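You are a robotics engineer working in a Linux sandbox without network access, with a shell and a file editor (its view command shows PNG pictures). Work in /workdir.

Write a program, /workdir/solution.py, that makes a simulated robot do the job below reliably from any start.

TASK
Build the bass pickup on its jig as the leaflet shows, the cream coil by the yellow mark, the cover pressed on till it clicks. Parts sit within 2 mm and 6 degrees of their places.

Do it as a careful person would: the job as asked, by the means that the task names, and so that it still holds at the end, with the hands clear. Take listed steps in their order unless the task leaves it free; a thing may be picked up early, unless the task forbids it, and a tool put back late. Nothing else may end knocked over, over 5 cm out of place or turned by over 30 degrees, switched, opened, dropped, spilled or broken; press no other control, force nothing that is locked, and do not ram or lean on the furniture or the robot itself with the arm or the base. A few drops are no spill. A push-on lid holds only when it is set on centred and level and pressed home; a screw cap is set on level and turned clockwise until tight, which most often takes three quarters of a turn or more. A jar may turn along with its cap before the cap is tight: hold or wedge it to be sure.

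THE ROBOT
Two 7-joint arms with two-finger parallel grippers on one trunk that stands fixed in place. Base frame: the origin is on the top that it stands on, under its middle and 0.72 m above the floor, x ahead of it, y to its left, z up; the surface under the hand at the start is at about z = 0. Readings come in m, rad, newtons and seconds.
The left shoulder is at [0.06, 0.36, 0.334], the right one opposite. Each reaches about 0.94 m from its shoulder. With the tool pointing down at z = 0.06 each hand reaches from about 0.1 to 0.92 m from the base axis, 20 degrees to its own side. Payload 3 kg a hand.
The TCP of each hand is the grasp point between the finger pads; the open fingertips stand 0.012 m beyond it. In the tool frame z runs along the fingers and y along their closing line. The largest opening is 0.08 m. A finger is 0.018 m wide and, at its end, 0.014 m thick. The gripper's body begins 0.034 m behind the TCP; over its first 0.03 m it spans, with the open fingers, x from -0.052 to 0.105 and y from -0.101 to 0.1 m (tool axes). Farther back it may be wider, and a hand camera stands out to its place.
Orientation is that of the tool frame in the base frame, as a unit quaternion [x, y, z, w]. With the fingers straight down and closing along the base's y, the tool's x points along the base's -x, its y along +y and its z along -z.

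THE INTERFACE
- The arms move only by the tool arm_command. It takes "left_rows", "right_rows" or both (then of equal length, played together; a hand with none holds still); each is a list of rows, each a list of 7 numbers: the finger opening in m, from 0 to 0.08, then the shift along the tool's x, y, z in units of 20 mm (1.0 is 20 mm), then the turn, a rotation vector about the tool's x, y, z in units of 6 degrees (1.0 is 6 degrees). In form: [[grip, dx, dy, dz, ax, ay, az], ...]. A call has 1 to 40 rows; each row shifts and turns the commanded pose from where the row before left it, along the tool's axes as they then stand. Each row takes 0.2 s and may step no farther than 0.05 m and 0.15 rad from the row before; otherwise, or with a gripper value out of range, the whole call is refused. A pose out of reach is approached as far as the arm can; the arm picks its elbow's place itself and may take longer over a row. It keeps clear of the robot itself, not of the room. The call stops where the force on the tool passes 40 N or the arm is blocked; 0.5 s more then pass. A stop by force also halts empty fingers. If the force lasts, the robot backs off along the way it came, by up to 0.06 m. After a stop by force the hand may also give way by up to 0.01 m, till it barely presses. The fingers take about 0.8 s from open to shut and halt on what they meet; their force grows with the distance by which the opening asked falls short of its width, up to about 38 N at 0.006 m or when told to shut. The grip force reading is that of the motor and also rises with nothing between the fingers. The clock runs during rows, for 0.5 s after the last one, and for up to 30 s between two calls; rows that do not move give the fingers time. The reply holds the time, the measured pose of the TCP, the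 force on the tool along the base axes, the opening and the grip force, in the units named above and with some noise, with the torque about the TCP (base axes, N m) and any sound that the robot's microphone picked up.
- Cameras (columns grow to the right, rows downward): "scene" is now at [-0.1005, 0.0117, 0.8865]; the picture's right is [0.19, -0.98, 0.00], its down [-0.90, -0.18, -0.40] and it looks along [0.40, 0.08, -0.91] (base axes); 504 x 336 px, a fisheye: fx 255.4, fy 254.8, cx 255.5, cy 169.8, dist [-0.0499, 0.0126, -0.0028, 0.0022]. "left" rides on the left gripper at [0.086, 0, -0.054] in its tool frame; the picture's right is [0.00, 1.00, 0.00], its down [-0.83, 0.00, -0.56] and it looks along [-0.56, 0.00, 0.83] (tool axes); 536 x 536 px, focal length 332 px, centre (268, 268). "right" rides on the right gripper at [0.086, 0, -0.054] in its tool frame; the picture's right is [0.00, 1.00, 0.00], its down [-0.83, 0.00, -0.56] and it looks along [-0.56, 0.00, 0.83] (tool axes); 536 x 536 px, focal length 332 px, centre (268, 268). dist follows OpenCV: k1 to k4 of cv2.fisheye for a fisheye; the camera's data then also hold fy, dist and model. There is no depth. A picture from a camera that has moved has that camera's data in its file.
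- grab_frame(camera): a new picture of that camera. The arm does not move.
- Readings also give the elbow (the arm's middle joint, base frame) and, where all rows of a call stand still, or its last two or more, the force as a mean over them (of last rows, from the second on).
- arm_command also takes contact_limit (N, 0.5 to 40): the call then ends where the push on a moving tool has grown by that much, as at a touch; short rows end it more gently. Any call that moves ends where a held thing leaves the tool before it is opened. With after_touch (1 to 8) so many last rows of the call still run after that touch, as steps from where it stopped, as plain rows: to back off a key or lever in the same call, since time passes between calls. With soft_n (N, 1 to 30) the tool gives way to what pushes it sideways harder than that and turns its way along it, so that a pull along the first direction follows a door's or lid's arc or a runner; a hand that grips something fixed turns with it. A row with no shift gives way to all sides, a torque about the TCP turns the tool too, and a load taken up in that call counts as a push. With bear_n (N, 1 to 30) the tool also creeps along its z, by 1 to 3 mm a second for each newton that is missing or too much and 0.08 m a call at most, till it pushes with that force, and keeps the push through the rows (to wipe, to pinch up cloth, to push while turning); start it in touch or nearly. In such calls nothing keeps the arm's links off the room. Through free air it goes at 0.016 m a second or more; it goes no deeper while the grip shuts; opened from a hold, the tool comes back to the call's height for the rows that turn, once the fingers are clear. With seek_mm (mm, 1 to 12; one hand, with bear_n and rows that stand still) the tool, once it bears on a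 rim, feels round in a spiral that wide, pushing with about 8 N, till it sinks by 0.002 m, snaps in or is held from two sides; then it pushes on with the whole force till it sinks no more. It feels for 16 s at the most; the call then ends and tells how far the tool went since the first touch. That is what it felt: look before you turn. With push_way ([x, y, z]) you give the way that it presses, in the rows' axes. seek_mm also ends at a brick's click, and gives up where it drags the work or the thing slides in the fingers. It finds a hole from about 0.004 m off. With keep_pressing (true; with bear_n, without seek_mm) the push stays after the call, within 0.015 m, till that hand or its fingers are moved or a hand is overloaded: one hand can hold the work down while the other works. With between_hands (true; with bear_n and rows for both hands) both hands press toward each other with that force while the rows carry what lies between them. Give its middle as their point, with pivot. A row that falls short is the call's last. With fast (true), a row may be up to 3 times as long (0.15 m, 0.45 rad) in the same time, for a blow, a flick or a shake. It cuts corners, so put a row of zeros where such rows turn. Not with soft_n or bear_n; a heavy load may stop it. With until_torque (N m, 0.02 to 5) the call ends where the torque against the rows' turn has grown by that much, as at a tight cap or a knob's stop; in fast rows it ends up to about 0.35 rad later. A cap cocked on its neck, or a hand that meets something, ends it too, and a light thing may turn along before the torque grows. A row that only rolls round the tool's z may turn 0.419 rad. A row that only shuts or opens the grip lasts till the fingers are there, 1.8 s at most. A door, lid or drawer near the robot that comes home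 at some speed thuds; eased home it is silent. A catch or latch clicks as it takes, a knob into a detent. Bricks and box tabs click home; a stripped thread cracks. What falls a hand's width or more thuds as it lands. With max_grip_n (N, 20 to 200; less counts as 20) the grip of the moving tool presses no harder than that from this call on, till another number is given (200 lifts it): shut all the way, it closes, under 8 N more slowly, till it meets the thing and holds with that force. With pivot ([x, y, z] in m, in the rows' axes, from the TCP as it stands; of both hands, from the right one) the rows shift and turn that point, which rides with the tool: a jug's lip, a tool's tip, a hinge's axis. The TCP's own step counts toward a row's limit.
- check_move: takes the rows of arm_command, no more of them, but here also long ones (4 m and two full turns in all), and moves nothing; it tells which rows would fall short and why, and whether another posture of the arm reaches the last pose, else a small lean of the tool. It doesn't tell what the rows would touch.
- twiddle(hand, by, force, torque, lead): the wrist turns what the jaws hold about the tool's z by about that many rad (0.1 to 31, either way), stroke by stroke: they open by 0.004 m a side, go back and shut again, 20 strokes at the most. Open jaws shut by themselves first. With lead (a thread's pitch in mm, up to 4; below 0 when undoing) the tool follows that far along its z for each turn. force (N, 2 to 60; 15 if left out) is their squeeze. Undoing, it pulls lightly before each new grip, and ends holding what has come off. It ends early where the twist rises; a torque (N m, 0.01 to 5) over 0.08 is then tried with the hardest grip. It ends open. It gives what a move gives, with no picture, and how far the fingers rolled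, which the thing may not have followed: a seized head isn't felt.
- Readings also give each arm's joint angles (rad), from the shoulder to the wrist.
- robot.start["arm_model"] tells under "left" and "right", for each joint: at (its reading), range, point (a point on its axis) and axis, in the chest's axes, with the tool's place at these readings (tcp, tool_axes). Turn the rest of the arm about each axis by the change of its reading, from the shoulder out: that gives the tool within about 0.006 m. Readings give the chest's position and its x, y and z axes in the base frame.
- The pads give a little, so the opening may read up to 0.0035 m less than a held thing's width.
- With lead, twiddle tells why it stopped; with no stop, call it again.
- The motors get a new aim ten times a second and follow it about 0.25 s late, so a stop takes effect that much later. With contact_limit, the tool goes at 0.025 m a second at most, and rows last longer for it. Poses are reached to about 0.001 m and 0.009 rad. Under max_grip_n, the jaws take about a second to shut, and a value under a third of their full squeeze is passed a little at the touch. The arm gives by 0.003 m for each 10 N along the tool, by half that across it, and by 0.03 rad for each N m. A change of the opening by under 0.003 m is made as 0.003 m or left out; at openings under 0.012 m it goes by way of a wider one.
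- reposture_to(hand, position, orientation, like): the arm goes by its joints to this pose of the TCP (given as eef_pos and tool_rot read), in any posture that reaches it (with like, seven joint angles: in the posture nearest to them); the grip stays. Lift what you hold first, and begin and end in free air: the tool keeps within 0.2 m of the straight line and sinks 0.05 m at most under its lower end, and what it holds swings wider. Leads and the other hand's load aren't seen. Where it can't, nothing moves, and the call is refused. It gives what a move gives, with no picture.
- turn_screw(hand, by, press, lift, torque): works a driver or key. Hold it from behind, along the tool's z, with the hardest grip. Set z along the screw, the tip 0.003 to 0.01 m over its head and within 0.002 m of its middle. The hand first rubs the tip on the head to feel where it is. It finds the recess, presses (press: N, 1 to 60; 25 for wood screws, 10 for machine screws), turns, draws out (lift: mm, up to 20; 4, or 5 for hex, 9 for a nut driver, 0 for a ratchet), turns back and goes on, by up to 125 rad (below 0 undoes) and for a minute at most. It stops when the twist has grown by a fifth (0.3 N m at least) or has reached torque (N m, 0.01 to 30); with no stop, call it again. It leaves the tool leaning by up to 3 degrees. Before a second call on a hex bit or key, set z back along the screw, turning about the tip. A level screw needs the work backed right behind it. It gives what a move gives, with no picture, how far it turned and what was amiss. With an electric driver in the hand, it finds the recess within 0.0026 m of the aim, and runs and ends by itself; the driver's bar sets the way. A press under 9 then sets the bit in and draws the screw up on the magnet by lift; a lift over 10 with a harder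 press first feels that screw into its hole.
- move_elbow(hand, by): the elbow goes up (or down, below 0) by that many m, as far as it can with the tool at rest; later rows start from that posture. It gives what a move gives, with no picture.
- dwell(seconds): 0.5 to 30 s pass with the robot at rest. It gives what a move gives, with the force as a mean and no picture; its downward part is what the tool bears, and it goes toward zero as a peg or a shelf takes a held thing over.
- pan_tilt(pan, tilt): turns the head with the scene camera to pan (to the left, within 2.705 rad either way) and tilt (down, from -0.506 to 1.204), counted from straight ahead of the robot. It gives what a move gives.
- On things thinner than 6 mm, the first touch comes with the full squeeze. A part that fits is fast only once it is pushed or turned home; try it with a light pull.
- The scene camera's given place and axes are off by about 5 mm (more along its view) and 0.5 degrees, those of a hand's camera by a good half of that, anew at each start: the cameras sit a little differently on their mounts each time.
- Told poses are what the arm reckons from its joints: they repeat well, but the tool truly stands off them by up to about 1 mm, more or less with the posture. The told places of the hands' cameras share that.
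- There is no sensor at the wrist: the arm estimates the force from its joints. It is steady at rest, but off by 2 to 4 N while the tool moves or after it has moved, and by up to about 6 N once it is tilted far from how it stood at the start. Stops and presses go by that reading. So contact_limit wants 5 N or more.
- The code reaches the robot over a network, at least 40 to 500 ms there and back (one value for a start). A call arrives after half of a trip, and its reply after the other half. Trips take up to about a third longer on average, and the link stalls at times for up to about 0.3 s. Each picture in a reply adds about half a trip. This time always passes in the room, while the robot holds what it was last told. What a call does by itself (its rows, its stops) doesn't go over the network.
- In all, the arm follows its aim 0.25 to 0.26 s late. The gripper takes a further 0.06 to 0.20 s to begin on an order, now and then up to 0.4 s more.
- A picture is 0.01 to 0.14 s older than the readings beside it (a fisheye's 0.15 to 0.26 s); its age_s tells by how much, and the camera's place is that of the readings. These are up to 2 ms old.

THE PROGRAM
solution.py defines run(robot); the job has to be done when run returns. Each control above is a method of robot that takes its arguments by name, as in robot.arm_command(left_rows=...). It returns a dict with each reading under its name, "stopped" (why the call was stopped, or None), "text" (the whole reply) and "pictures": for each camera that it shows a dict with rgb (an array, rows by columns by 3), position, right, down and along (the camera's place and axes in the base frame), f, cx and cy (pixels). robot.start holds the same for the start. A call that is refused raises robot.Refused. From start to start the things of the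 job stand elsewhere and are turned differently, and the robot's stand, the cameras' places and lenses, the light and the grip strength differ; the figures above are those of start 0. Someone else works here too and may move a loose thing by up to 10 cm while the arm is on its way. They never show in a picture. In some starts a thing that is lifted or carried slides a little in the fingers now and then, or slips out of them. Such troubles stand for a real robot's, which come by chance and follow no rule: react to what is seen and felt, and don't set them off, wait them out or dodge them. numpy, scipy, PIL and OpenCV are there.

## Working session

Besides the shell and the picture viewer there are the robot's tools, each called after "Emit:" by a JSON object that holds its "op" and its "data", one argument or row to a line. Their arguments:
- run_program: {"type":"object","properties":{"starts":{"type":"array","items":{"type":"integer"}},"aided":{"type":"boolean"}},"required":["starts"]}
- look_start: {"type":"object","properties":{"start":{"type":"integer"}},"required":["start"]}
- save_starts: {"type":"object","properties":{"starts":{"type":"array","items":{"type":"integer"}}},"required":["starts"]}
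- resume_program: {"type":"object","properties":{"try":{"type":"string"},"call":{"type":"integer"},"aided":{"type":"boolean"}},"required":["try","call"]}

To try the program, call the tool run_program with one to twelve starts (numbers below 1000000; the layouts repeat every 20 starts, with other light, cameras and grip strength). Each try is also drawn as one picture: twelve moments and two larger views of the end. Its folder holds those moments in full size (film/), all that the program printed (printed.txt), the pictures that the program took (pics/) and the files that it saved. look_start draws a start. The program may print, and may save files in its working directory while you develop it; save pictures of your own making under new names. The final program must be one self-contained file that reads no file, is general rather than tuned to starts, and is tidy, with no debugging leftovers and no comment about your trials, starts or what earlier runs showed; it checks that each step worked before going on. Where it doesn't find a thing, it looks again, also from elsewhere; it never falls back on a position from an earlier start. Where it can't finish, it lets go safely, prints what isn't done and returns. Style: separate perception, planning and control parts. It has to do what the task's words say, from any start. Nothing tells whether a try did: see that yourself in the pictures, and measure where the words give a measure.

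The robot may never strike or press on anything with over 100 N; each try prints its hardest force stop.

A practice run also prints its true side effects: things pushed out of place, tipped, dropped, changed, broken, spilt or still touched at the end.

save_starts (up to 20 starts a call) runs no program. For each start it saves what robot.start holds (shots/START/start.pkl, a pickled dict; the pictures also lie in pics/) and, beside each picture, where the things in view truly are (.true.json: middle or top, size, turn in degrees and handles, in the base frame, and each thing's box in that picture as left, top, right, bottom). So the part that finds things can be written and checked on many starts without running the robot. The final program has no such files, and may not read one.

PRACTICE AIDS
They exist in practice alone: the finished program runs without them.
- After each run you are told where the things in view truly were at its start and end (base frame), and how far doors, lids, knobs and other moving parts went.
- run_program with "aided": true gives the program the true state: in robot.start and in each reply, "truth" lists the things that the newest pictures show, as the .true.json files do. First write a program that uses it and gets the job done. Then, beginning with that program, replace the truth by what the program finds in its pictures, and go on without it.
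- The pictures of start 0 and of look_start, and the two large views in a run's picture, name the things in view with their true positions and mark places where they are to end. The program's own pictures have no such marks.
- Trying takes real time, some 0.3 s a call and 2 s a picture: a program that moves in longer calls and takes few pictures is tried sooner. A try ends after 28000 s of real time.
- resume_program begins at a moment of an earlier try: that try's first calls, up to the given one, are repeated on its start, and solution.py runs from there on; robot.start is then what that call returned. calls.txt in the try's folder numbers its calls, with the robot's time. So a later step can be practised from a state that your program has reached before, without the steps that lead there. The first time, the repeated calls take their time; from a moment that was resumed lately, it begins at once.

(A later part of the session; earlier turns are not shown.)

```bash
cd /workdir && cat src/f_planning.py
```

```text
# ======================================================================== planning: the leaflet and the bench

@dataclass(eq=False)
class Step:
    """One part of the leaflet. tips: the fingertips' height on the part; floor: how low they may go on the jig;
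    release: the opening that lets the part go."""
    part: Part
    seat: np.ndarray
    tips: float
    floor: float
    release: float


def leaflet():
    lines = [(PLATE, (0, 0, 20), 0.5, 20.3, 56), (BAR, (0, 0, 22), 2, 22.3, 14.3),
             (CREAM, (0, -12, 28), 2, 28.5, 31), (RED, (0, 12, 28), 5, 42, 31)]
    lines += [(part, (x, y, 33), 1.5, 45, 16) for part, y in ((SILVER, -12), (GOLD, 12)) for x in BORES]
    lines += [(COVER, (0, 0, 21), 8, 21, 64)]
    return [Step(part, shift(*np.array(seat) * MM), *np.array(lengths) * MM) for part, seat, *lengths in lines]


DEPTH = 0.215


def backdrop(place):
    """The room beyond the parts, which the hands leave to the leaflets and the microphone."""
    stands = shift(DEPTH) @ turn("y", 24) @ box((0, 100), (-250, 620), (-20, 300))
    return shift(*place) @ np.array([stands, box((165, 215), (-220, -160), (220, 600))])


class Bench:
    """What is known of the things on the table."""

    def __init__(self, shoulders):
        self.shoulders = np.array(shoulders)[:, :2]
        self.jig, self.loose, self.done = None, [], []
        self.backdrop = backdrop(HUB - [0.06, 0])
        self.last_seen, self.misses = {}, []

    @property
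    def fitted(self):
        return [Thing(step.part, self.jig.pose @ step.seat) for step in self.done]

    @property
    def supports(self):
        return [self.jig, *self.fitted, *self.of(*BOARDS)] if self.jig else []

    def of(self, *parts):
        return [thing for thing in self.loose if thing.part in parts]

    def things(self, apart_from=None):
        return self.supports + [thing for thing in self.loose if thing.part not in BOARDS and thing is not apart_from]

    def obstacles(self, apart_from=None):
        return np.concatenate([self.backdrop, boxes_of(self.things(apart_from))])

    def forget(self, thing):
        self.loose.remove(thing)
        self.last_seen[thing.part] = thing.place

    def tick_off(self, step):
        self.done.append(step)
        self._keep_best([step.part], [])

    def accounted_for(self, step):
        """Whether every part of a step's kind that is still to be fitted is known to be away from the step's seat."""
        return sum(distance(thing.pose, self.jig.pose @ step.seat) > 6 * MM for thing in self.of(step.part)) == self.wanted(step.part)

    def doubtful(self, margin):
        return [thing for thing in self.of(*FLAT_PARTS) if thing.part in self.last_seen and thing.score < LOOKS[thing.part].agreement + margin]

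    def misses_at(self, thing):
        return sum(np.linalg.norm(place - thing.place) < 4 * MM for place, _ in self.misses)

    def take_stock(self, views, middle, half):
        """Brings what is known of an area up to date."""
        def inside(thing):
            return np.all(np.abs(thing.place - middle) < half)

        if not views:
            return
        beyond = np.array([max(middle[0] + half[0] - self.jig.place[0] - DEPTH, 0), 0])
        middle, half = middle - beyond / 2, half - beyond / 2
        self.loose = [thing for thing in self.loose if thing.part in BOARDS or not inside(thing)]
        for part in BOARDS + FLAT_PARTS:
            if part in BOARDS or self.wanted(part):
                supports = [thing for thing in self.supports if thing.part is not part]
                others = [thing for thing in self.loose if thing.part not in (part, *BOARDS, *POLES)]
                found = find_part(views, part, middle, half, supports, others, part in self.last_seen and not self.of(part))
                for old in self.of(part):
                    if found and inside(old):
                        old.score = min(old.score, agreement(views, part.edges, old.pose, 1.5) + 0.25)
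                self._keep_best([part], [found] if found else [])
        self._keep_best(POLES, find_poles(views, middle, half, [thing for thing in self.things() if thing not in self.of(*POLES)]))

    def wanted(self, part):
        return (len(BORES) if part in POLES else 1) - sum(step.part is part for step in self.done)

    def _keep_best(self, parts, found):
        fitted = [thing for thing in self.fitted if thing.part in parts]
        sightings = distinct(thing for thing in self.of(*parts) + found if self.misses_at(thing) < 4
                             and all(distance(thing.pose, other.pose) > 12 * MM for other in fitted))
        self.loose = [thing for thing in self.loose if thing.part not in parts]
        for part in parts:
            self.loose += [thing for thing in sightings if thing.part is part][:self.wanted(part)]


# ======================================================================== planning: ways and viewpoints

CRUISE = 0.095
AMPLE = 0.022
HUB = np.array([0.30, 0.0])
TILE, NEARBY, SPOT = np.array([(0.16, 0.17), (0.12, 0.13), (0.06, 0.06)])
WRIST = np.array([0, 0, -0.21])
HAND_RIM = np.array(patch((-15, 15), range(-96, 97, 24), -40) + patch((0,), (-100, 100), -40) + patch((-20, 20), range(-95, 96, 19), -80)
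                    + patch((-52, 80, 105), (-21, 0, 21), -50)) * MM


def elbow_room(bench, kinematics, tool):
    """By how much the hand keeps off the arms' columns and the wrist stays within its arm's range."""
    rim = np.linalg.norm(carry(tool, HAND_RIM)[:, None, :2] - bench.shoulders, axis=-1).min()
    wrist = carry(tool, WRIST)[:2]
    stretch = np.linalg.norm(wrist - kinematics.shoulder[:2])
    return min(rim - 0.095, np.linalg.norm(wrist - bench.shoulders, axis=-1).min() - 0.15, stretch - 0.28, 0.8 - stretch)


def hand_fits(bench, kinematics, tool, obstacles):
    return elbow_room(bench, kinematics, tool) > 0 and separation(tool @ HAND, obstacles).min() > 2 * MM


def glide(kinematics, start, end):
    """Poses from start to end, about a row apart, that turn the way that the wrist can."""
    first, last = (np.r_[pose[:3, 3], kinematics.heading(pose),
                         step_of(inverse(tool_down(pose[:3, 3], heading_of(pose))) @ pose)] for pose in (start, end))
    change = last - first
    count = int(np.ceil(max(np.linalg.norm(change[:3]) / 0.039, np.hypot(change[3], np.degrees(np.linalg.norm(change[4:]))) / 7.7, 1)))
    return [tool_down(state[:3], state[3]) @ nudge(state[4:]) for state in np.linspace(first, last, count + 1)[1:]]


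def routes(bench, kinematics, start, end):
    """Free ways between two poses above the things, the plainest first."""
    def placed(pose, x, y):
        return shift(x - pose[0, 3], y - pose[1, 3]) @ at_height(pose, max(start[2, 3], end[2, 3]))

    obstacles = bench.obstacles()
    allowance = min(elbow_room(bench, kinematics, start), elbow_room(bench, kinematics, end), AMPLE / 2) - MM
    by_hub = [placed(start, *HUB), placed(end, *HUB)]
    by_lane = [placed(start, HUB[0], start[1, 3]), *by_hub, placed(end, HUB[0], end[1, 3])]
    for stops in ([], [placed(end, *start[:2, 3])], [placed(start, *end[:2, 3])], by_hub, by_lane[:-1], by_lane[1:], by_lane):
        route = [pose for a, b in zip([start, *stops], [*stops, end]) for pose in glide(kinematics, a, b)]
        if (min(elbow_room(bench, kinematics, pose) for pose in route) > allowance
                and separation(np.concatenate([pose @ HAND for pose in route]), obstacles).min() > 0):
            yield route


def room_to_swing(bench, kinematics, start, end, held):
    """Whether wrist, hand and load keep well clear of all things while the joints go from one posture to another."""
    carried, swept = np.array([*HAND, *fingers(0.05), *(held.boxes if held else [])]), []
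    for tool, points, _ in map(kinematics.forward, np.linspace(start, end, 9)[1:]):
        swept += [*tool @ carried, shift(*points[5]) @ block(120, 120, -60, 60)]
    return separation(np.array(swept), bench.obstacles()).min() > 0.024


def tiles_around(place):
    """Middles of areas that together cover the table, the nearest first."""
    middles = [HUB + [x, y] for x in (-0.14, 0.1) for y in (-0.5, -0.25, 0, 0.25, 0.5)]
    return sorted(middles, key=lambda middle: np.linalg.norm(middle - place))


def in_sight(eye, points):
    """Which points a hand camera sees well: near, from above and clear of the fingers."""
    x, y, z = carry(inverse(eye), points).T
    span = np.linalg.norm(points - eye[:3, 3], axis=1)
    return (np.abs(x) < 0.74 * z) & (y > -0.74 * z) & (y < np.where(np.abs(x) < 0.3 * z, 0.6, 0.3) * z) & (span < 0.31)


def viewpoints(bench, kinematics, mount, middle, half, views):
    """Tool poses that would add to what the views show of an area, the most telling first."""
    points = Grid(middle, half, 0.02).places.reshape(-1, 2) + 0.01
    points = points[np.linalg.norm(points[:, None] - bench.shoulders, axis=-1).min(1) > 0.12]
    points = np.c_[points, np.full(len(points), 0.015)]
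    counts = sum((in_sight(view.pose, points) for view in views), np.zeros(len(points), int))
    worth = np.array([1, 0.8, 0.5, 0.15, 0])[np.minimum(counts, 4)] / len(points)
    offers, obstacles = [], bench.obstacles()
    for x, y, heading in itertools.product(np.arange(-0.2, 0.21, 0.04), np.arange(-0.24, 0.25, 0.04), range(0, 360, 45)):
        tool = tool_down([*middle + [x, y], min(0.085 + 0.6 * half[0], 0.165)], heading, 12)
        eye = tool @ mount
        if elbow_room(bench, kinematics, tool) > 0.036 and all(distance(eye, view.pose) > 0.07 for view in views):
            ease = 1 - 0.05 * kinematics.awkwardness(tool) - np.linalg.norm(eye[:2, 3] - middle)
            offers.append((worth @ in_sight(eye, points) * ease, tool))
    for gain, tool in sorted(offers, key=lambda offer: -offer[0]):
        if gain > 0.05 and separation(tool @ HAND, obstacles).min() > 0.015 and kinematics.posture(tool) is not None:
            yield tool


def facing_jig(bench, kinematics, swing, pitch):
    """A tool pose for a close look at the jig, swung from the line of its length."""
    heading = 90 * kinematics.inward + wrap(yaw_of(bench.jig.pose) - 90, 180) + swing * kinematics.inward
    tool = tool_down(np.zeros(3), heading, pitch)
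    return shift(*np.r_[bench.jig.place, JIG.height] - carry(tool, [0.02, 0, 0.081])) @ tool


# ======================================================================== planning: grasps and places

TO_JIG, TO_OTHER_HAND, TO_TABLE, ALONG_TABLE = "to the jig", "to the other hand", "to the table", "along the table"


@dataclass
class Grasp:
    """A way to take a thing. basis: the frame on the thing along whose z the hand comes; hold: the tool's pose in it."""
    thing: Thing
    basis: np.ndarray
    hold: np.ndarray
    pitch: float
    width: float
    onward: str
    cost: float
    slant: float = 0.0
    opening: float = 0.0

    def tool(self, back=0.0):
        return self.thing.pose @ self.basis @ raised(self.hold, back)

    def clearance(self, obstacles, opening, margin=0.0):
        """How far the fingers, widened by a margin, keep from the obstacles as they come down and close."""
        swept = np.diag([1 + margin / 0.012, 1, 1, 1]) @ np.concatenate([fingers(self.width), fingers(opening + 2 * margin)])
        return min(separation(self.tool(back) @ swept, obstacles).min() for back in (0, 0.015))


def pinch(heading, along, tips, pitch):
    """A tool pose whose pads meet a part that far along the heading, their lowest corner at the height tips."""
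    sine, cosine = np.sin(np.radians(pitch)), np.cos(np.radians(pitch))
    return turn("z", heading) @ tool_down([along + 8 * MM * sine, 0, tips + FINGERTIP * cosine + 9 * MM * abs(sine)], 0, pitch)


def flat_grasps(thing, tips):
    """Across the width, or across the height of a part that lies on its side.
    A part that is rolled, or held by its very end, has to be laid down and taken anew."""
    part, roll = thing.part, np.degrees(np.arctan2(*(thing.pose @ thing.stance)[2, 1:3]))
    width, height = part.width, part.height
    if thing.on_side:
        width, height, tips = height, width, width - 5 * MM
    shares = [0] * int(abs(roll) < 12) + [0.5, 1] * int(abs(roll) > 5)
    for share, heading, along, pitch, lift in itertools.product(shares, (0, 180), range(-45, 46, 9), range(-24, 25, 8), (0, 2, 4, 7)):
        overhang = abs(along) * MM - part.length / 2
        if overhang < 2.5 * MM and tips + lift * MM < height - 3.9 * MM:
            basis = thing.stance @ shift(z=height / 2) @ turn("x", -share * roll) @ shift(z=-height / 2)
            onward = TO_TABLE if share or thing.on_side or overhang > -7.5 * MM else TO_OTHER_HAND if thing.upturned else TO_JIG
            cost = 3 * (onward == TO_TABLE) + 4 * share + (along / 17) ** 2 + abs(pitch) / 6 + lift / 2
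            yield Grasp(thing, basis, pinch(heading, along * MM, tips + lift * MM, pitch), pitch, width, onward, cost)


def drags(thing):
    """With the shut fingertips on the middle of a flat part's top, to draw it to where the hand has more room."""
    body = thing.boxes[0]
    basis = inverse(thing.pose) @ shift(*body[:3, 3] + UP * np.abs(body[2, 1:3]).sum())
    for heading, pitch in itertools.product(range(0, 360, 15), (-20, 0, 20, 35)):
        hold = tool_down(np.zeros(3), heading, pitch) @ shift(9 * MM * np.sign(pitch), 0, -FINGERTIP)
        yield Grasp(thing, basis, hold, pitch, 0.0, ALONG_TABLE, 10 + abs(pitch) / 10)


def standing_grasps(thing, tips):
    for heading, along, pitch in itertools.product(range(0, 360, 15), (-4, 0, 4), (-24, -12, 0, 12, 24)):
        yield Grasp(thing, np.eye(4), pinch(heading, along * MM, tips, pitch), pitch, thing.part.width, TO_JIG,
                    abs(along) / 3 + abs(pitch) / 6)


def lying_grasps(thing):
    """By one end, for the other hand to take the other end; failing that, anyhow, to lay it down elsewhere."""
    across, lengthwise = thing.part.width, thing.part.height
    ways = [(0, -10, across, across, TO_OTHER_HAND, 3)]
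    ways += [(0, along, across, across, TO_TABLE, 9) for along in (-10, 0, 10)]
    ways += [(way * skew, along, across, across + 0.33 * MM * skew, TO_TABLE, 9 + (skew / 18) ** 2 + abs(along) / 3)
             for way in (-1, 1) for skew in (20, 26, 32) for along in (-3, 0, 3)]
    ways += [(90 + skew, along, lengthwise + abs(skew) / 18 * MM, lengthwise + abs(skew) / 9 * MM, TO_TABLE,
              9 + abs(skew) / 6 + (along / 5) ** 2) for skew in range(-18, 19, 9) for along in (-8, -5, 0, 5, 8)]
    lifts = (0, 2, 3) if thing.pose[2, 3] > 2 * JIG.height else (0,)
    for (skew, along, width, span, onward, cost), heading, pitch, lift in itertools.product(ways, (0, 180), range(-24, 29, 4), lifts):
        if (abs(pitch) <= 8 or onward == TO_TABLE) and not (lift and (pitch or onward != TO_TABLE)):
            yield Grasp(thing, turn("y", -90), pinch(heading + skew, along * MM, (lift - 3.7) * MM, pitch), pitch, width, onward,
                        cost + abs(pitch) / 6 + 2 * lift, span - width)


def squared(held):
    """A pose in the tool frame as the closing fingers leave it: centred and flat on the pads."""
    return shift(held[0, 3], 0, held[2, 3]) @ turn("y", np.degrees(np.arctan2(held[0, 2], held[2, 2])))


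def lowest(boxes):
    return min(corners_of(part_box)[:, 2].min() for part_box in boxes)


def off_table(tool, opening):
    """A tool pose, raised as far as it takes to keep the fingertips clear of the table."""
    return raised(tool, max(1.2 * MM - lowest(tool @ fingers(opening)), 0))


def hover(bench, kinematics, tool, height):
    """A pose over a tool pose; where room is tight, it is drawn to the side that has more."""
    lack = np.clip(AMPLE - elbow_room(bench, kinematics, tool), 0, AMPLE)
    options = [shift(*lack * turn("z", way)[:2, 0]) @ at_least(tool, height) for way in range(0, 360, 20)]
    return max(options, key=lambda pose: elbow_room(bench, kinematics, pose))


def letting_go(bench, kinematics, step, held, obstacles):
    """The tool pose that brings a held part as near to its seat as the fingers can go, or None."""
    options = [bench.jig.pose @ step.seat @ turn("z", way) @ inverse(held) for way in (0, 180)]
    for tool in sorted(options, key=kinematics.awkwardness):
        tool = raised(tool, max(step.floor - lowest(tool @ FINGER), 0))
        if (hand_fits(bench, kinematics, tool, obstacles) and separation(tool @ fingers(step.release), obstacles).min() > -0.7 * MM
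                and kinematics.posture(tool) is not None):
            return tool
    return None


def drawn_out(bench, kinematics, grasp, obstacles):
    """The tool pose at the end of a drag that gains the hand most room over the thing, or None."""
    thing = grasp.thing

    def motion(way, length, twist, share=1.0):
        return shift(*thing.place + share * length * turn("z", way)[:2, 0]) @ turn("z", share * twist) @ shift(*-thing.place)

    def worth(drag):
        tools = [motion(*drag) @ tool_down([*thing.place, 0.02], yaw_of(thing.pose) + way) for way in (0, 180)]
        room = max(min(elbow_room(bench, kinematics, tool), separation(tool @ HAND, bench.backdrop).min()) for tool in tools)
        return min(room, 0.03) - 0.1 * drag[1] - 0.1 * MM * abs(drag[2])

    for drag in sorted(itertools.product(range(0, 360, 30), (0.025, 0.05, 0.075), (-35, 0, 35)), key=worth, reverse=True):
        if worth(drag) < worth((0, 0, 0)) + 0.01:
            return None
        if all(separation(raised(moved, 3 * MM) @ thing.boxes, obstacles).min() > 0 and hand_fits(bench, kinematics, moved @ grasp.tool(), obstacles)
               for moved in (motion(*drag, share) for share in (1, 0.7, 0.4))):
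            return motion(*drag) @ grasp.tool()
    return None


def leads_on(bench, kinematics, grasp, step, obstacles):
    """Whether there is room for what is to follow a grasp."""
    if grasp.onward == TO_JIG:
        return letting_go(bench, kinematics, step, squared(inverse(grasp.tool()) @ grasp.thing.pose), obstacles) is not None
    return grasp.onward != ALONG_TABLE or drawn_out(bench, kinematics, grasp, obstacles) is not None


def grasps(bench, kinematics, things, step, aside=False):
    """The grasps that an arm has room for on any of the things, the best first."""
    offers = []
    for thing in things:
        ways = (lying_grasps(thing) if thing.lying else standing_grasps(thing, step.tips) if thing.part in POLES
                else [*flat_grasps(thing, step.tips), *drags(thing)])
        for grasp in ways:
            tool = grasp.tool()
            room = elbow_room(bench, kinematics, tool)
            if room > 0:
                missed = sum(distance(tool, other) < 6 * MM and angle(tool, other) < 25 for _, other in bench.misses)
                cost = grasp.cost + kinematics.awkwardness(tool) + 15 * max(1 - room / AMPLE, 0) ** 2 + 3 * missed + bench.misses_at(thing)
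                offers += [(cost + extra, margin * MM, grasp) for margin, extra in ((5, 0), (3, 1), (1.5, 3), (0.3, 6))]
    obstacles = {thing: bench.obstacles(thing) for thing in things}
    for cost, margin, grasp in sorted(offers, key=lambda offer: offer[0]):
        if grasp.opening:
            continue
        opening = grasp.width + grasp.slant + 2 * MM + (2.4 * margin if grasp.width else 0.0)
        tool, near = grasp.tool(), obstacles[grasp.thing]
        if (grasp.clearance(near, opening, margin) > 0
                and all(hand_fits(bench, kinematics, pose, near) for pose in (tool, grasp.tool(0.03)))):
            grasp.opening, grasp.cost, grasp.onward = opening, cost, TO_TABLE if aside and grasp.width else grasp.onward
            if kinematics.posture(tool) is not None and leads_on(bench, kinematics, grasp, step, near):
                yield grasp


def free_spots(bench, kinematics, held, pitch):
    """Tool poses that lay a held thing on the bare table, the roomiest first.
    A part on its side is best leant toward its underside, to the brink of tipping."""
    obstacles, offers = bench.obstacles(), []
    leans = (0, -27 * np.sign(held.pose[1, 2])) if held.on_side else (0,)
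    for x, y, swing, lean in itertools.product(np.arange(-0.16, 0.13, 0.02), np.arange(-0.18, 0.19, 0.03), (90, 0), leans):
        tool = tool_down([*HUB + [x, y], 0], swing * kinematics.inward) @ turn("x", lean) @ turn("y", pitch)
        tool = raised(tool, -min(lowest(tool @ held.boxes), lowest(tool @ fingers(held.part.height))))
        room = separation(tool @ np.concatenate([held.boxes, fingers(held.part.width + 0.02)]), obstacles[:-1]).min()
        if room > 4 * MM and hand_fits(bench, kinematics, tool, obstacles):
            ease = min(room, 0.03) + min(elbow_room(bench, kinematics, tool), 0.03) - 0.05 * np.hypot(x, y)
            offers.append((-abs(lean), -ease, tool))
    return (tool for *_, tool in sorted(offers, key=lambda offer: offer[:2]) if kinematics.posture(tool) is not None)


def meeting(kinematics, part):
    """Where a hand offers a part: the hands meet at a right angle over a pole piece, and head-on over a flat part."""
    if part in POLES:
        return tool_down([*HUB, 0.125], 90 * kinematics.inward, -45)
    return tool_down([*HUB + [0.025, 0.045], 0.195], 90 * kinematics.inward - 14, -90)


def taking_over(giver, held, pitch, step):
    """The grasp of the other hand on a part that is offered: on a pole piece's free end, or beside the giver's fingers."""
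    if step.part in POLES:
        facing, along, tips = -90, 0.0, 2.5 * MM
    else:
        facing, along, tips = 0, held.place[0] - np.copysign(max(abs(held.place[0]), 0.025), held.place[0]), step.tips
    thing = Thing(step.part, giver @ shift(*held.pose[:3, 3]) @ turn("y", facing - pitch) @ turn("z", 180))
    return Grasp(thing, np.eye(4), pinch(0, along, tips, -pitch), -pitch, step.part.width, TO_JIG, 0)
```

```bash
cd /workdir && cat src/g_control.py src/b_parts.py; cat dev/ed.py dev/b.sh dev/build.py dev/inject4.py
```

```text
# ======================================================================== control: one arm

WIDE_OPEN = 0.08
TOUCH = 8.0
BEARING = 5.0


class Slipped(Setback):
    """A thing has left the fingers."""

    def __init__(self, thing):
        super().__init__(f"the {thing.part.name} slipped out of the fingers")
        self.thing = thing


class OutOfReach(Setback):
    """An arm's joints won't take it where it was sent."""


class Arm:
    """Moves one arm and keeps track of its readings, of the pose that it was last told and of what it holds."""

    def __init__(self, robot, side):
        self.robot, self.side = robot, side
        self.kinematics = Kinematics(robot.start, side)
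        self.opening, self.held, self.parked, self.pose = WIDE_OPEN, None, False, None
        self._read(robot.start)
        self.aim = self.pose
        self.camera = Camera(robot.start["pictures"][side], self.pose)

    def _read(self, reply):
        self.text, before = reply.get("text") or "", self.pose
        self.pose = shift(*reply[f"{self.side}_eef_pos"])
        self.pose[:3, :3] = Rotation.from_quat(reply[f"{self.side}_tool_rot"]).as_matrix()
        self.gap, self.joints = reply[f"{self.side}_finger_gap"], reply[f"{self.side}_joint angles"]
        self.force = np.array(reply.get(f"{self.side}_mean force", reply[f"{self.side}_contact_force"]))
        self.stopped = bool(reply.get("stopped"))
        arrived = not self.stopped and "out of reach" not in self.text
        if not arrived:
            self.aim = self.pose
        if self.held and (self.gap < 3 * MM or "left the tool" in self.text):
            behind = shift(*np.clip((before - self.pose)[:3, 3] / 2, -0.05, 0.05))
            lost, self.held = Thing(self.held.part, behind @ self.pose @ self.held.pose), None
            raise Slipped(lost)
        return arrived

    def _shortfall(self):
        return (Setback if self.stopped else OutOfReach)(f"the {self.side} arm did not get where it was sent")

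    def _rows(self, poses, stride, swing):
        rows, start = [], self.aim
        for pose in poses:
            way = step_of(inverse(start) @ pose)
            count = int(np.ceil(max(distance(start, pose) / stride, angle(start, pose) / swing, 1)))
            for i in range(count):
                step = step_of(inverse(nudge(way * i / count)) @ nudge(way * (i + 1) / count))
                rows.append([float(self.opening), *(step[:3] / 0.02).tolist(), *(np.degrees(step[3:]) / 6).tolist()])
            start = pose
        return rows

    def follow(self, poses, stride=0.04, **limits):
        """Goes through the poses on straight lines and tells whether it got to the end."""
        rows = self._rows(poses, stride, 8)
        self.aim = poses[-1]
        return all(self._read(self.robot.arm_command(**{f"{self.side}_rows": rows[first:first + 40]}, **limits))
                   for first in range(0, len(rows), 40))

    def can_follow(self, poses):
        rows = self._rows(poses[::-1][::len(poses) // 40 + 1][::-1], 1.0, 180)
        return "every row is in reach" in self.robot.check_move(**{f"{self.side}_rows": rows})["text"]

    def move(self, *poses, stride=0.04):
        if not self.follow(poses, stride):
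            raise self._shortfall()

    def feel(self, pose, stride):
        """Goes toward a pose, slowly at the end, until the tool touches something, and tells how far short that was."""
        back = (self.aim - pose)[:3, 3]
        easing = [shift(*unit(back) * left) @ pose for left in np.arange(4, 0, -1) * MM if left < np.linalg.norm(back)]
        return 0.0 if self.follow([*easing, pose], stride, contact_limit=TOUCH) else distance(self.pose, pose)

    def grip(self, opening):
        self.opening, self.held = opening, None
        self.follow([self.aim] * 3)

    def let_go(self, opening, sway=0.0):
        """Opens and eases off upward. Fingers that rub on something leave it behind if they sway along it as they rise."""
        self.grip(opening)
        swings = [1, -1, 1, -1, 1, -1, 1, -0.5, 0.25, 0]
        self.move(*(raised(self.aim, i * MM) @ shift(sway * swing) for i, swing in enumerate(swings)), stride=0.004)

    def reposture(self, pose, posture=None):
        """Goes a long way through free air, into a known posture."""
        posture = self.kinematics.posture(pose) if posture is None else posture
        try:
            reply = self.robot.reposture_to(hand=self.side, position=pose[:3, 3].tolist(), like=posture.tolist(),
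                                            orientation=Rotation.from_matrix(pose[:3, :3]).as_quat().tolist())
        except self.robot.Refused as refusal:
            raise OutOfReach(f"the {self.side} arm can't change its posture") from refusal
        self.aim = pose
        if not self._read(reply):
            raise self._shortfall()

    def look(self):
        """Takes a view with the arm at rest. Further moves count from where it has come to rest."""
        self._read(self.robot.dwell(seconds=0.5))
        self.aim = self.pose
        picture = self.robot.grab_frame(camera=self.side)["pictures"][self.side]
        return View(picture, self.camera, self.pose[:3, 3], self.gap)


# ======================================================================== the parts
# A flat part's frame lies in the middle of its underside, x along its length, z up.
# A pole piece's frame lies in its middle, z along its axis. Figures here are in millimetres.

PINS = [(x, y) for x in (-39.5, 39.5) for y in (-12.0, 12.0)]
BORES = (-28.5, -9.5, 9.5, 28.5)
RACK_HOLES = [(x, y) for x in (-95.0, -61.0, -27.0, 7.0) for y in (-23.0, 23.0)]
RESTS = [(-80, 5), (-30, 5), (38, 3), (82, 3)]
TOP = [(0, 0, 1), (0, 0, 1)]


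def line(start, end, faces=TOP, spacing=3.0, radius=0.0):
    """Samples of a straight edge, one per row: point, tangent, the normals of the two faces that
    meet there, and a radius that is not zero where the edge is the outline of a round rod."""
    start, end = np.array(start, float), np.array(end, float)
    count = max(2, round(np.linalg.norm(end - start) / spacing))
    return [[*(start + (end - start) * (i + 0.5) / count) * MM, *unit(end - start), *faces[0], *faces[1], radius * MM]
            for i in range(count)]


def circle(x, y, z, radius, count, facing=1):
    return [[(x + radius * np.cos(a)) * MM, (y + radius * np.sin(a)) * MM, z * MM, -np.sin(a), np.cos(a), 0,
             0, 0, facing, 0, 0, facing, 0] for a in (np.arange(count) + 0.5) * 2 * np.pi / count]


def polygon(corners, z, spacing=3.0):
    return [row for a, b in zip(corners, corners[1:] + corners[:1]) for row in line((*a, z), (*b, z), TOP, spacing)]


def rectangle(length, width, z, spacing=3.0):
    x, y = length / 2, width / 2
    return polygon([(-x, -y), (x, -y), (x, y), (-x, y)], z, spacing)


def rim(length, width, z, spacing=3.0):
    """The upper edges of a box, each seen together with its top or its side."""
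    return [[*row[:9], row[4], -row[3], 0, 0] for row in rectangle(length, width, z, spacing)]


def skirt(length, width, z=0.0, spacing=6.0):
    """The lower edges of a box, each seen only together with its side."""
    rows = rectangle(length, width, z, spacing)
    return [[*row[:6], row[4], -row[3], 0, row[4], -row[3], 0, 0] for row in rows]


def rod(x, y, low, high, radius, spacing):
    return [row for side in (-1, 1) for row in line((x, y, low), (x, y, high), TOP, spacing, side * radius)]


def holes(places, z, radius, count):
    return [row for x, y in places for row in circle(x, y, z, radius, count)]


def underneath(rows):
    """Edges that are seen only together with the underside."""
    return [[*row[:6], 0, 0, -1, 0, 0, -1, 0] for row in rows]


def plate_edges():
    rows = holes(PINS, 2, 1.95, 10) + underneath(holes(PINS, 0, 1.95, 6))
    for side in (-1, 1):
        rows += line((side * 45.2, -23, 2), (side * 45.2, 23, 2))
        rows += underneath(line((side * 45.2, -24, 0), (side * 45.2, 24, 0), spacing=6))
        rows += line((-45, side * 24, 0), (45, side * 24, 0), [(0, 0, -1), (0, side, 0)], 6)
        rows += line((-34, side * 23.7, 8), (34, side * 23.7, 8), [(0, 0, 1), (0, side, 0)])
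        rows += line((-34, side * 21.9, 8), (34, side * 21.9, 8), spacing=6)
        rows += [row for x in (-35, 35) for row in line((x, side * 24, 2.5), (x, side * 24, 8), [(0, side, 0)] * 2, 1.5)]
        rows += line((37, side * 24, 2), (44, side * 24, 2)) + line((-37, side * 24, 2), (-44, side * 24, 2))
    return rows


def tab_edges():
    """The long edges of the six tabs that hold the bar on the plate."""
    spans = [((x + off, -3.5), (x + off, 3.5)) for x in (-36, 36) for off in (-0.8, 0.8)]
    spans += [((x - 1.7, y + off), (x + 1.7, y + off)) for x in (-19, 19) for y in (-8, 8) for off in (-0.8, 0.8)]
    return np.array([row for start, end in spans for row in line((*start, 3.7), (*end, 3.7), spacing=1)])


def bar_edges():
    rows = skirt(67.8, 12.3)
    for side in (-1, 1):
        rows += line((-33, side * 6.15, 6), (33, side * 6.15, 6), [(0, 0, 1), (0, side, 0)])
        rows += line((side * 33.9, -5, 6), (side * 33.9, 5, 6), spacing=0.6)
    return rows


def coil_edges():
    bores = [(x, 0) for x in BORES]
    return (rim(88.6, 23.6, 13) + skirt(88.6, 23.6) + holes(bores, 13, 4.5, 12) + holes([(-39.5, 0), (39.5, 0)], 13, 1.6, 8)
            + underneath(holes(bores, 0, 4.5, 8)))


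def cover_edges():
    return (rim(95.6, 53.6, 23) + skirt(95.6, 53.6, 0.6) + holes(PINS, 23, 1.8, 6)
            + holes([(x, y) for x in BORES for y in (-12, 12)], 23, 4.95, 10))


def jig_edges():
    mark = polygon([(-14.8, -44.2), (14.8, -44.2), (0, -30.95)], 20.2, 1.5)
    return rectangle(140.7, 89.8, 18.85) + mark + [row for x, y in PINS for row in rod(1.009 * x, 1.009 * y, 23, 46, 1.59, 3)]


def pole_edges():
    ends = [[*row[:9], row[4], -row[3], 0, 0] for end in (-1, 1) for row in circle(0, 0, end * 10.8, 4.5, 16, end)]
    return ends + rod(0, 0, -10, 10, 4.75, 3)


def pole_board_edges():
    rack = polygon([(-111, -37), (24, -37), (24, 37), (-111, 37)], 16, 4)
    return rack + holes(RACK_HOLES, 16, 5, 8) + rectangle(240, 125, 8, 5)


def coil_board_edges():
    rests = [row for x, half in RESTS[2:] for side in (-half, half) for y in (-55, -33)
             for row in line((x + side, y, 16), (x + side, y + 8, 16), spacing=1.5)]
    return rests + rectangle(240, 170, 8, 6)


def block(length, width, low, high, x=0.0, y=0.0):
    return box((x - length / 2, x + length / 2), (y - width / 2, y + width / 2), (low, high))


def patch(xs, ys, z):
    return [(x, y, z) for x in xs for y in ys]


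class Part:
    """A kind of thing: its size, its edges, some points that show its colour and the boxes that it fills."""

    def __init__(self, name, size, edges, spots=(), boxes=None):
        self.name, (self.length, self.width, self.height) = name, np.array(size) * MM
        self.edges, self.spots = np.array(edges, float), np.array(spots, float) * MM
        self.plan = self.edges[(self.edges[:, 12] == 0) & (self.edges[:, 8] > 0.5)]
        self.boxes = np.array(boxes or [block(size[0], size[1], 0, size[2])])
        self.top = corners_of(self.boxes[0])[:, 2].max()


ALONG = range(-30, 31, 10)
JIG = Part("jig", (140, 90, 20), jig_edges(), patch((-3, 0, 3), (-41, -38), 20),
           [block(140, 90, 0, 20)] + [block(3, 3, 20, 53, *pin) for pin in PINS])
POLE_BOARD = Part("pole board", (240, 125, 16), pole_board_edges(), (), [block(240, 125, 0, 8), block(135, 74, 8, 16, -43.5)])
COIL_BOARD = Part("coil board", (240, 170, 16), coil_board_edges(), (),
                  [block(240, 170, 0, 8)] + [block(2 * half, 30, 8, 16, x, -40) for x, half in RESTS])
PLATE = Part("base plate", (90, 48, 8), plate_edges(), patch(ALONG, (-16, 16), 2),
             [block(90, 48, 0, 2), block(70, 2, 2, 8, y=-23), block(70, 2, 2, 8, y=23)])
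BAR = Part("ferrite bar", (68, 12, 6), bar_edges(), patch(ALONG, (-2, 2), 6))
CREAM, RED = (Part(f"{colour} coil", (88, 23.5, 13), coil_edges(), patch(ALONG, (-8.3, 8.3), 13)) for colour in ("cream", "red"))
SILVER, GOLD = (Part(f"{colour} pole piece", (9.5, 9.5, 22), pole_edges(), patch((-2, 0, 2), (-2, 0, 2), 11),
                     [block(9, 9, -11, 11)]) for colour in ("silver", "gold"))
COVER = Part("cover", (96, 54, 23), cover_edges(), patch(ALONG, (-22, 0, 22), 23),
             [block(96, 54, 9, 23)] + [block(96, 2, 0, 9, y=y) for y in (-26, 26)] + [block(2, 54, 0, 9, x) for x in (-47, 47)])
FLAT_PARTS = (COVER, RED, CREAM, PLATE, BAR)
POLES = (SILVER, GOLD)
BOARDS = (POLE_BOARD, COIL_BOARD)
JIG_GREY = np.array(patch(range(-60, 61, 20), (-25, 0, 30), 20)) * MM
JIG_MARK = block(26, 12, 20, 20, y=-39)
PIN_TIPS = 53 * MM
TABLE = block(3000, 3000, -100, 0)

# The gripper in its tool frame; a finger's y counts from the face of its pad.
FINGER = np.array([box((-9, 9), (0, 14), (-6, 12)), box((-10, 10), (6, 20), (-13, -6)), box((-12, 12), (7, 27), (-38, -13))])
HAND = np.array([box((-17, 17), (-100, 100), (-50, -34)), box((-30, 30), (-100, 100), (-100, -50)),
                 box((-52, 0), (-22, 22), (-100, -46)), box((0, 106), (-23, 23), (-90, -42)),
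                 box((-48, 48), (-48, 48), (-290, -100))])
FINGERTIP = 12 * MM


def fingers(opening):
    one = shift(y=opening / 2) @ FINGER
    return np.concatenate([one, turn("z", 180) @ one])


import sys
def sub(f,a,b,n=1):
    p='/workdir/'+f if '/' in f else [x for x in __import__('glob').glob('/workdir/src/*.py') if x.split('/')[-1].startswith(f)][0]
    s=open(p).read()
    assert s.count(a)>=1,(f,'missing',a[:60])
    assert n==0 or s.count(a)==n,(f,s.count(a),a[:60])
    open(p,'w').write(s.replace(a,b))
#!/bin/sh
cd /workdir && python dev/build.py dev/spy.py dev/hooks.py ${1:-dev/full.py}
import sys,glob
s=''.join(open(f).read() for f in sorted(glob.glob('/workdir/src/*.py')))
for f in sys.argv[1:]: s+='\n'+open(f).read()
open('/workdir/solution.py','w').write(s.rstrip()+'\n')
compile(s,'solution.py','exec')
# dev only: lets the bar go beside its seat
import random as _rnd
_INJ=dict(off=None)
_sp=Job.seat_pose
def _seat_pose(s,step):
    goal,above=_sp(s,step)
    if step.part is BAR and _INJ['off'] is not None:
        J=s.bench.jig.pose;x,y,w=_INJ['off'];D=J@shift(x*MM,y*MM)@turn('z',w)@inverse(J)
        return raised(D@goal,3*MM),D@above
    return goal,above
Job.seat_pose=_seat_pose
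def _after(r,s,step):
    if step.part is BAR: _INJ['off']=None
_wrap(Job,'insert',after=_after)
_wrap(Job,'nudge_down',after=lambda r,s,st,seen,al:log('INJECT nudge',al,r,round(s.arm.pose[2,3]*1000,1),fmt(seen.pose),[(t['centre'],t['yaw'],t['tilt']) for t in SPY.truth or [] if 'bar' in t['name']]))
_run0=run
def _run1(robot):
    k=_rnd.randrange(4);sg=lambda:_rnd.choice((-1,1));u=_rnd.uniform
    _INJ['off']=[(0,sg()*u(1.2,2),sg()*u(3,4)),(sg()*u(3.5,5),0,0),(0,sg()*u(2,3.5),0),(sg()*u(0,2),sg()*u(0,.5),sg()*u(5,7))][k]
    log('INJECT',np.round(_INJ['off'],1));_run0(robot)
run=spied(_run1)
def _cap(s,*a):
    if SPY.n>400: raise Impasse('too many calls')
_wrap(Job,'locate',before=_cap)
_leaflet=leaflet
def leaflet(): return _leaflet()[:2]

def _flip(r,s,g):
    if g.thing.part is PLATE and not _INJ.get('flipped') and s.bench.jig.place[1]<.05:
        _INJ['flipped']=1;log('INJECT flip')
        s.arm.held.pose=s.arm.held.pose@shift(z=.008)@turn('y',180)
        s.hand_over(leaflet()[0])
        raise Slipped(s.lay_down())
_wrap(Job,'take',after=_flip)
```

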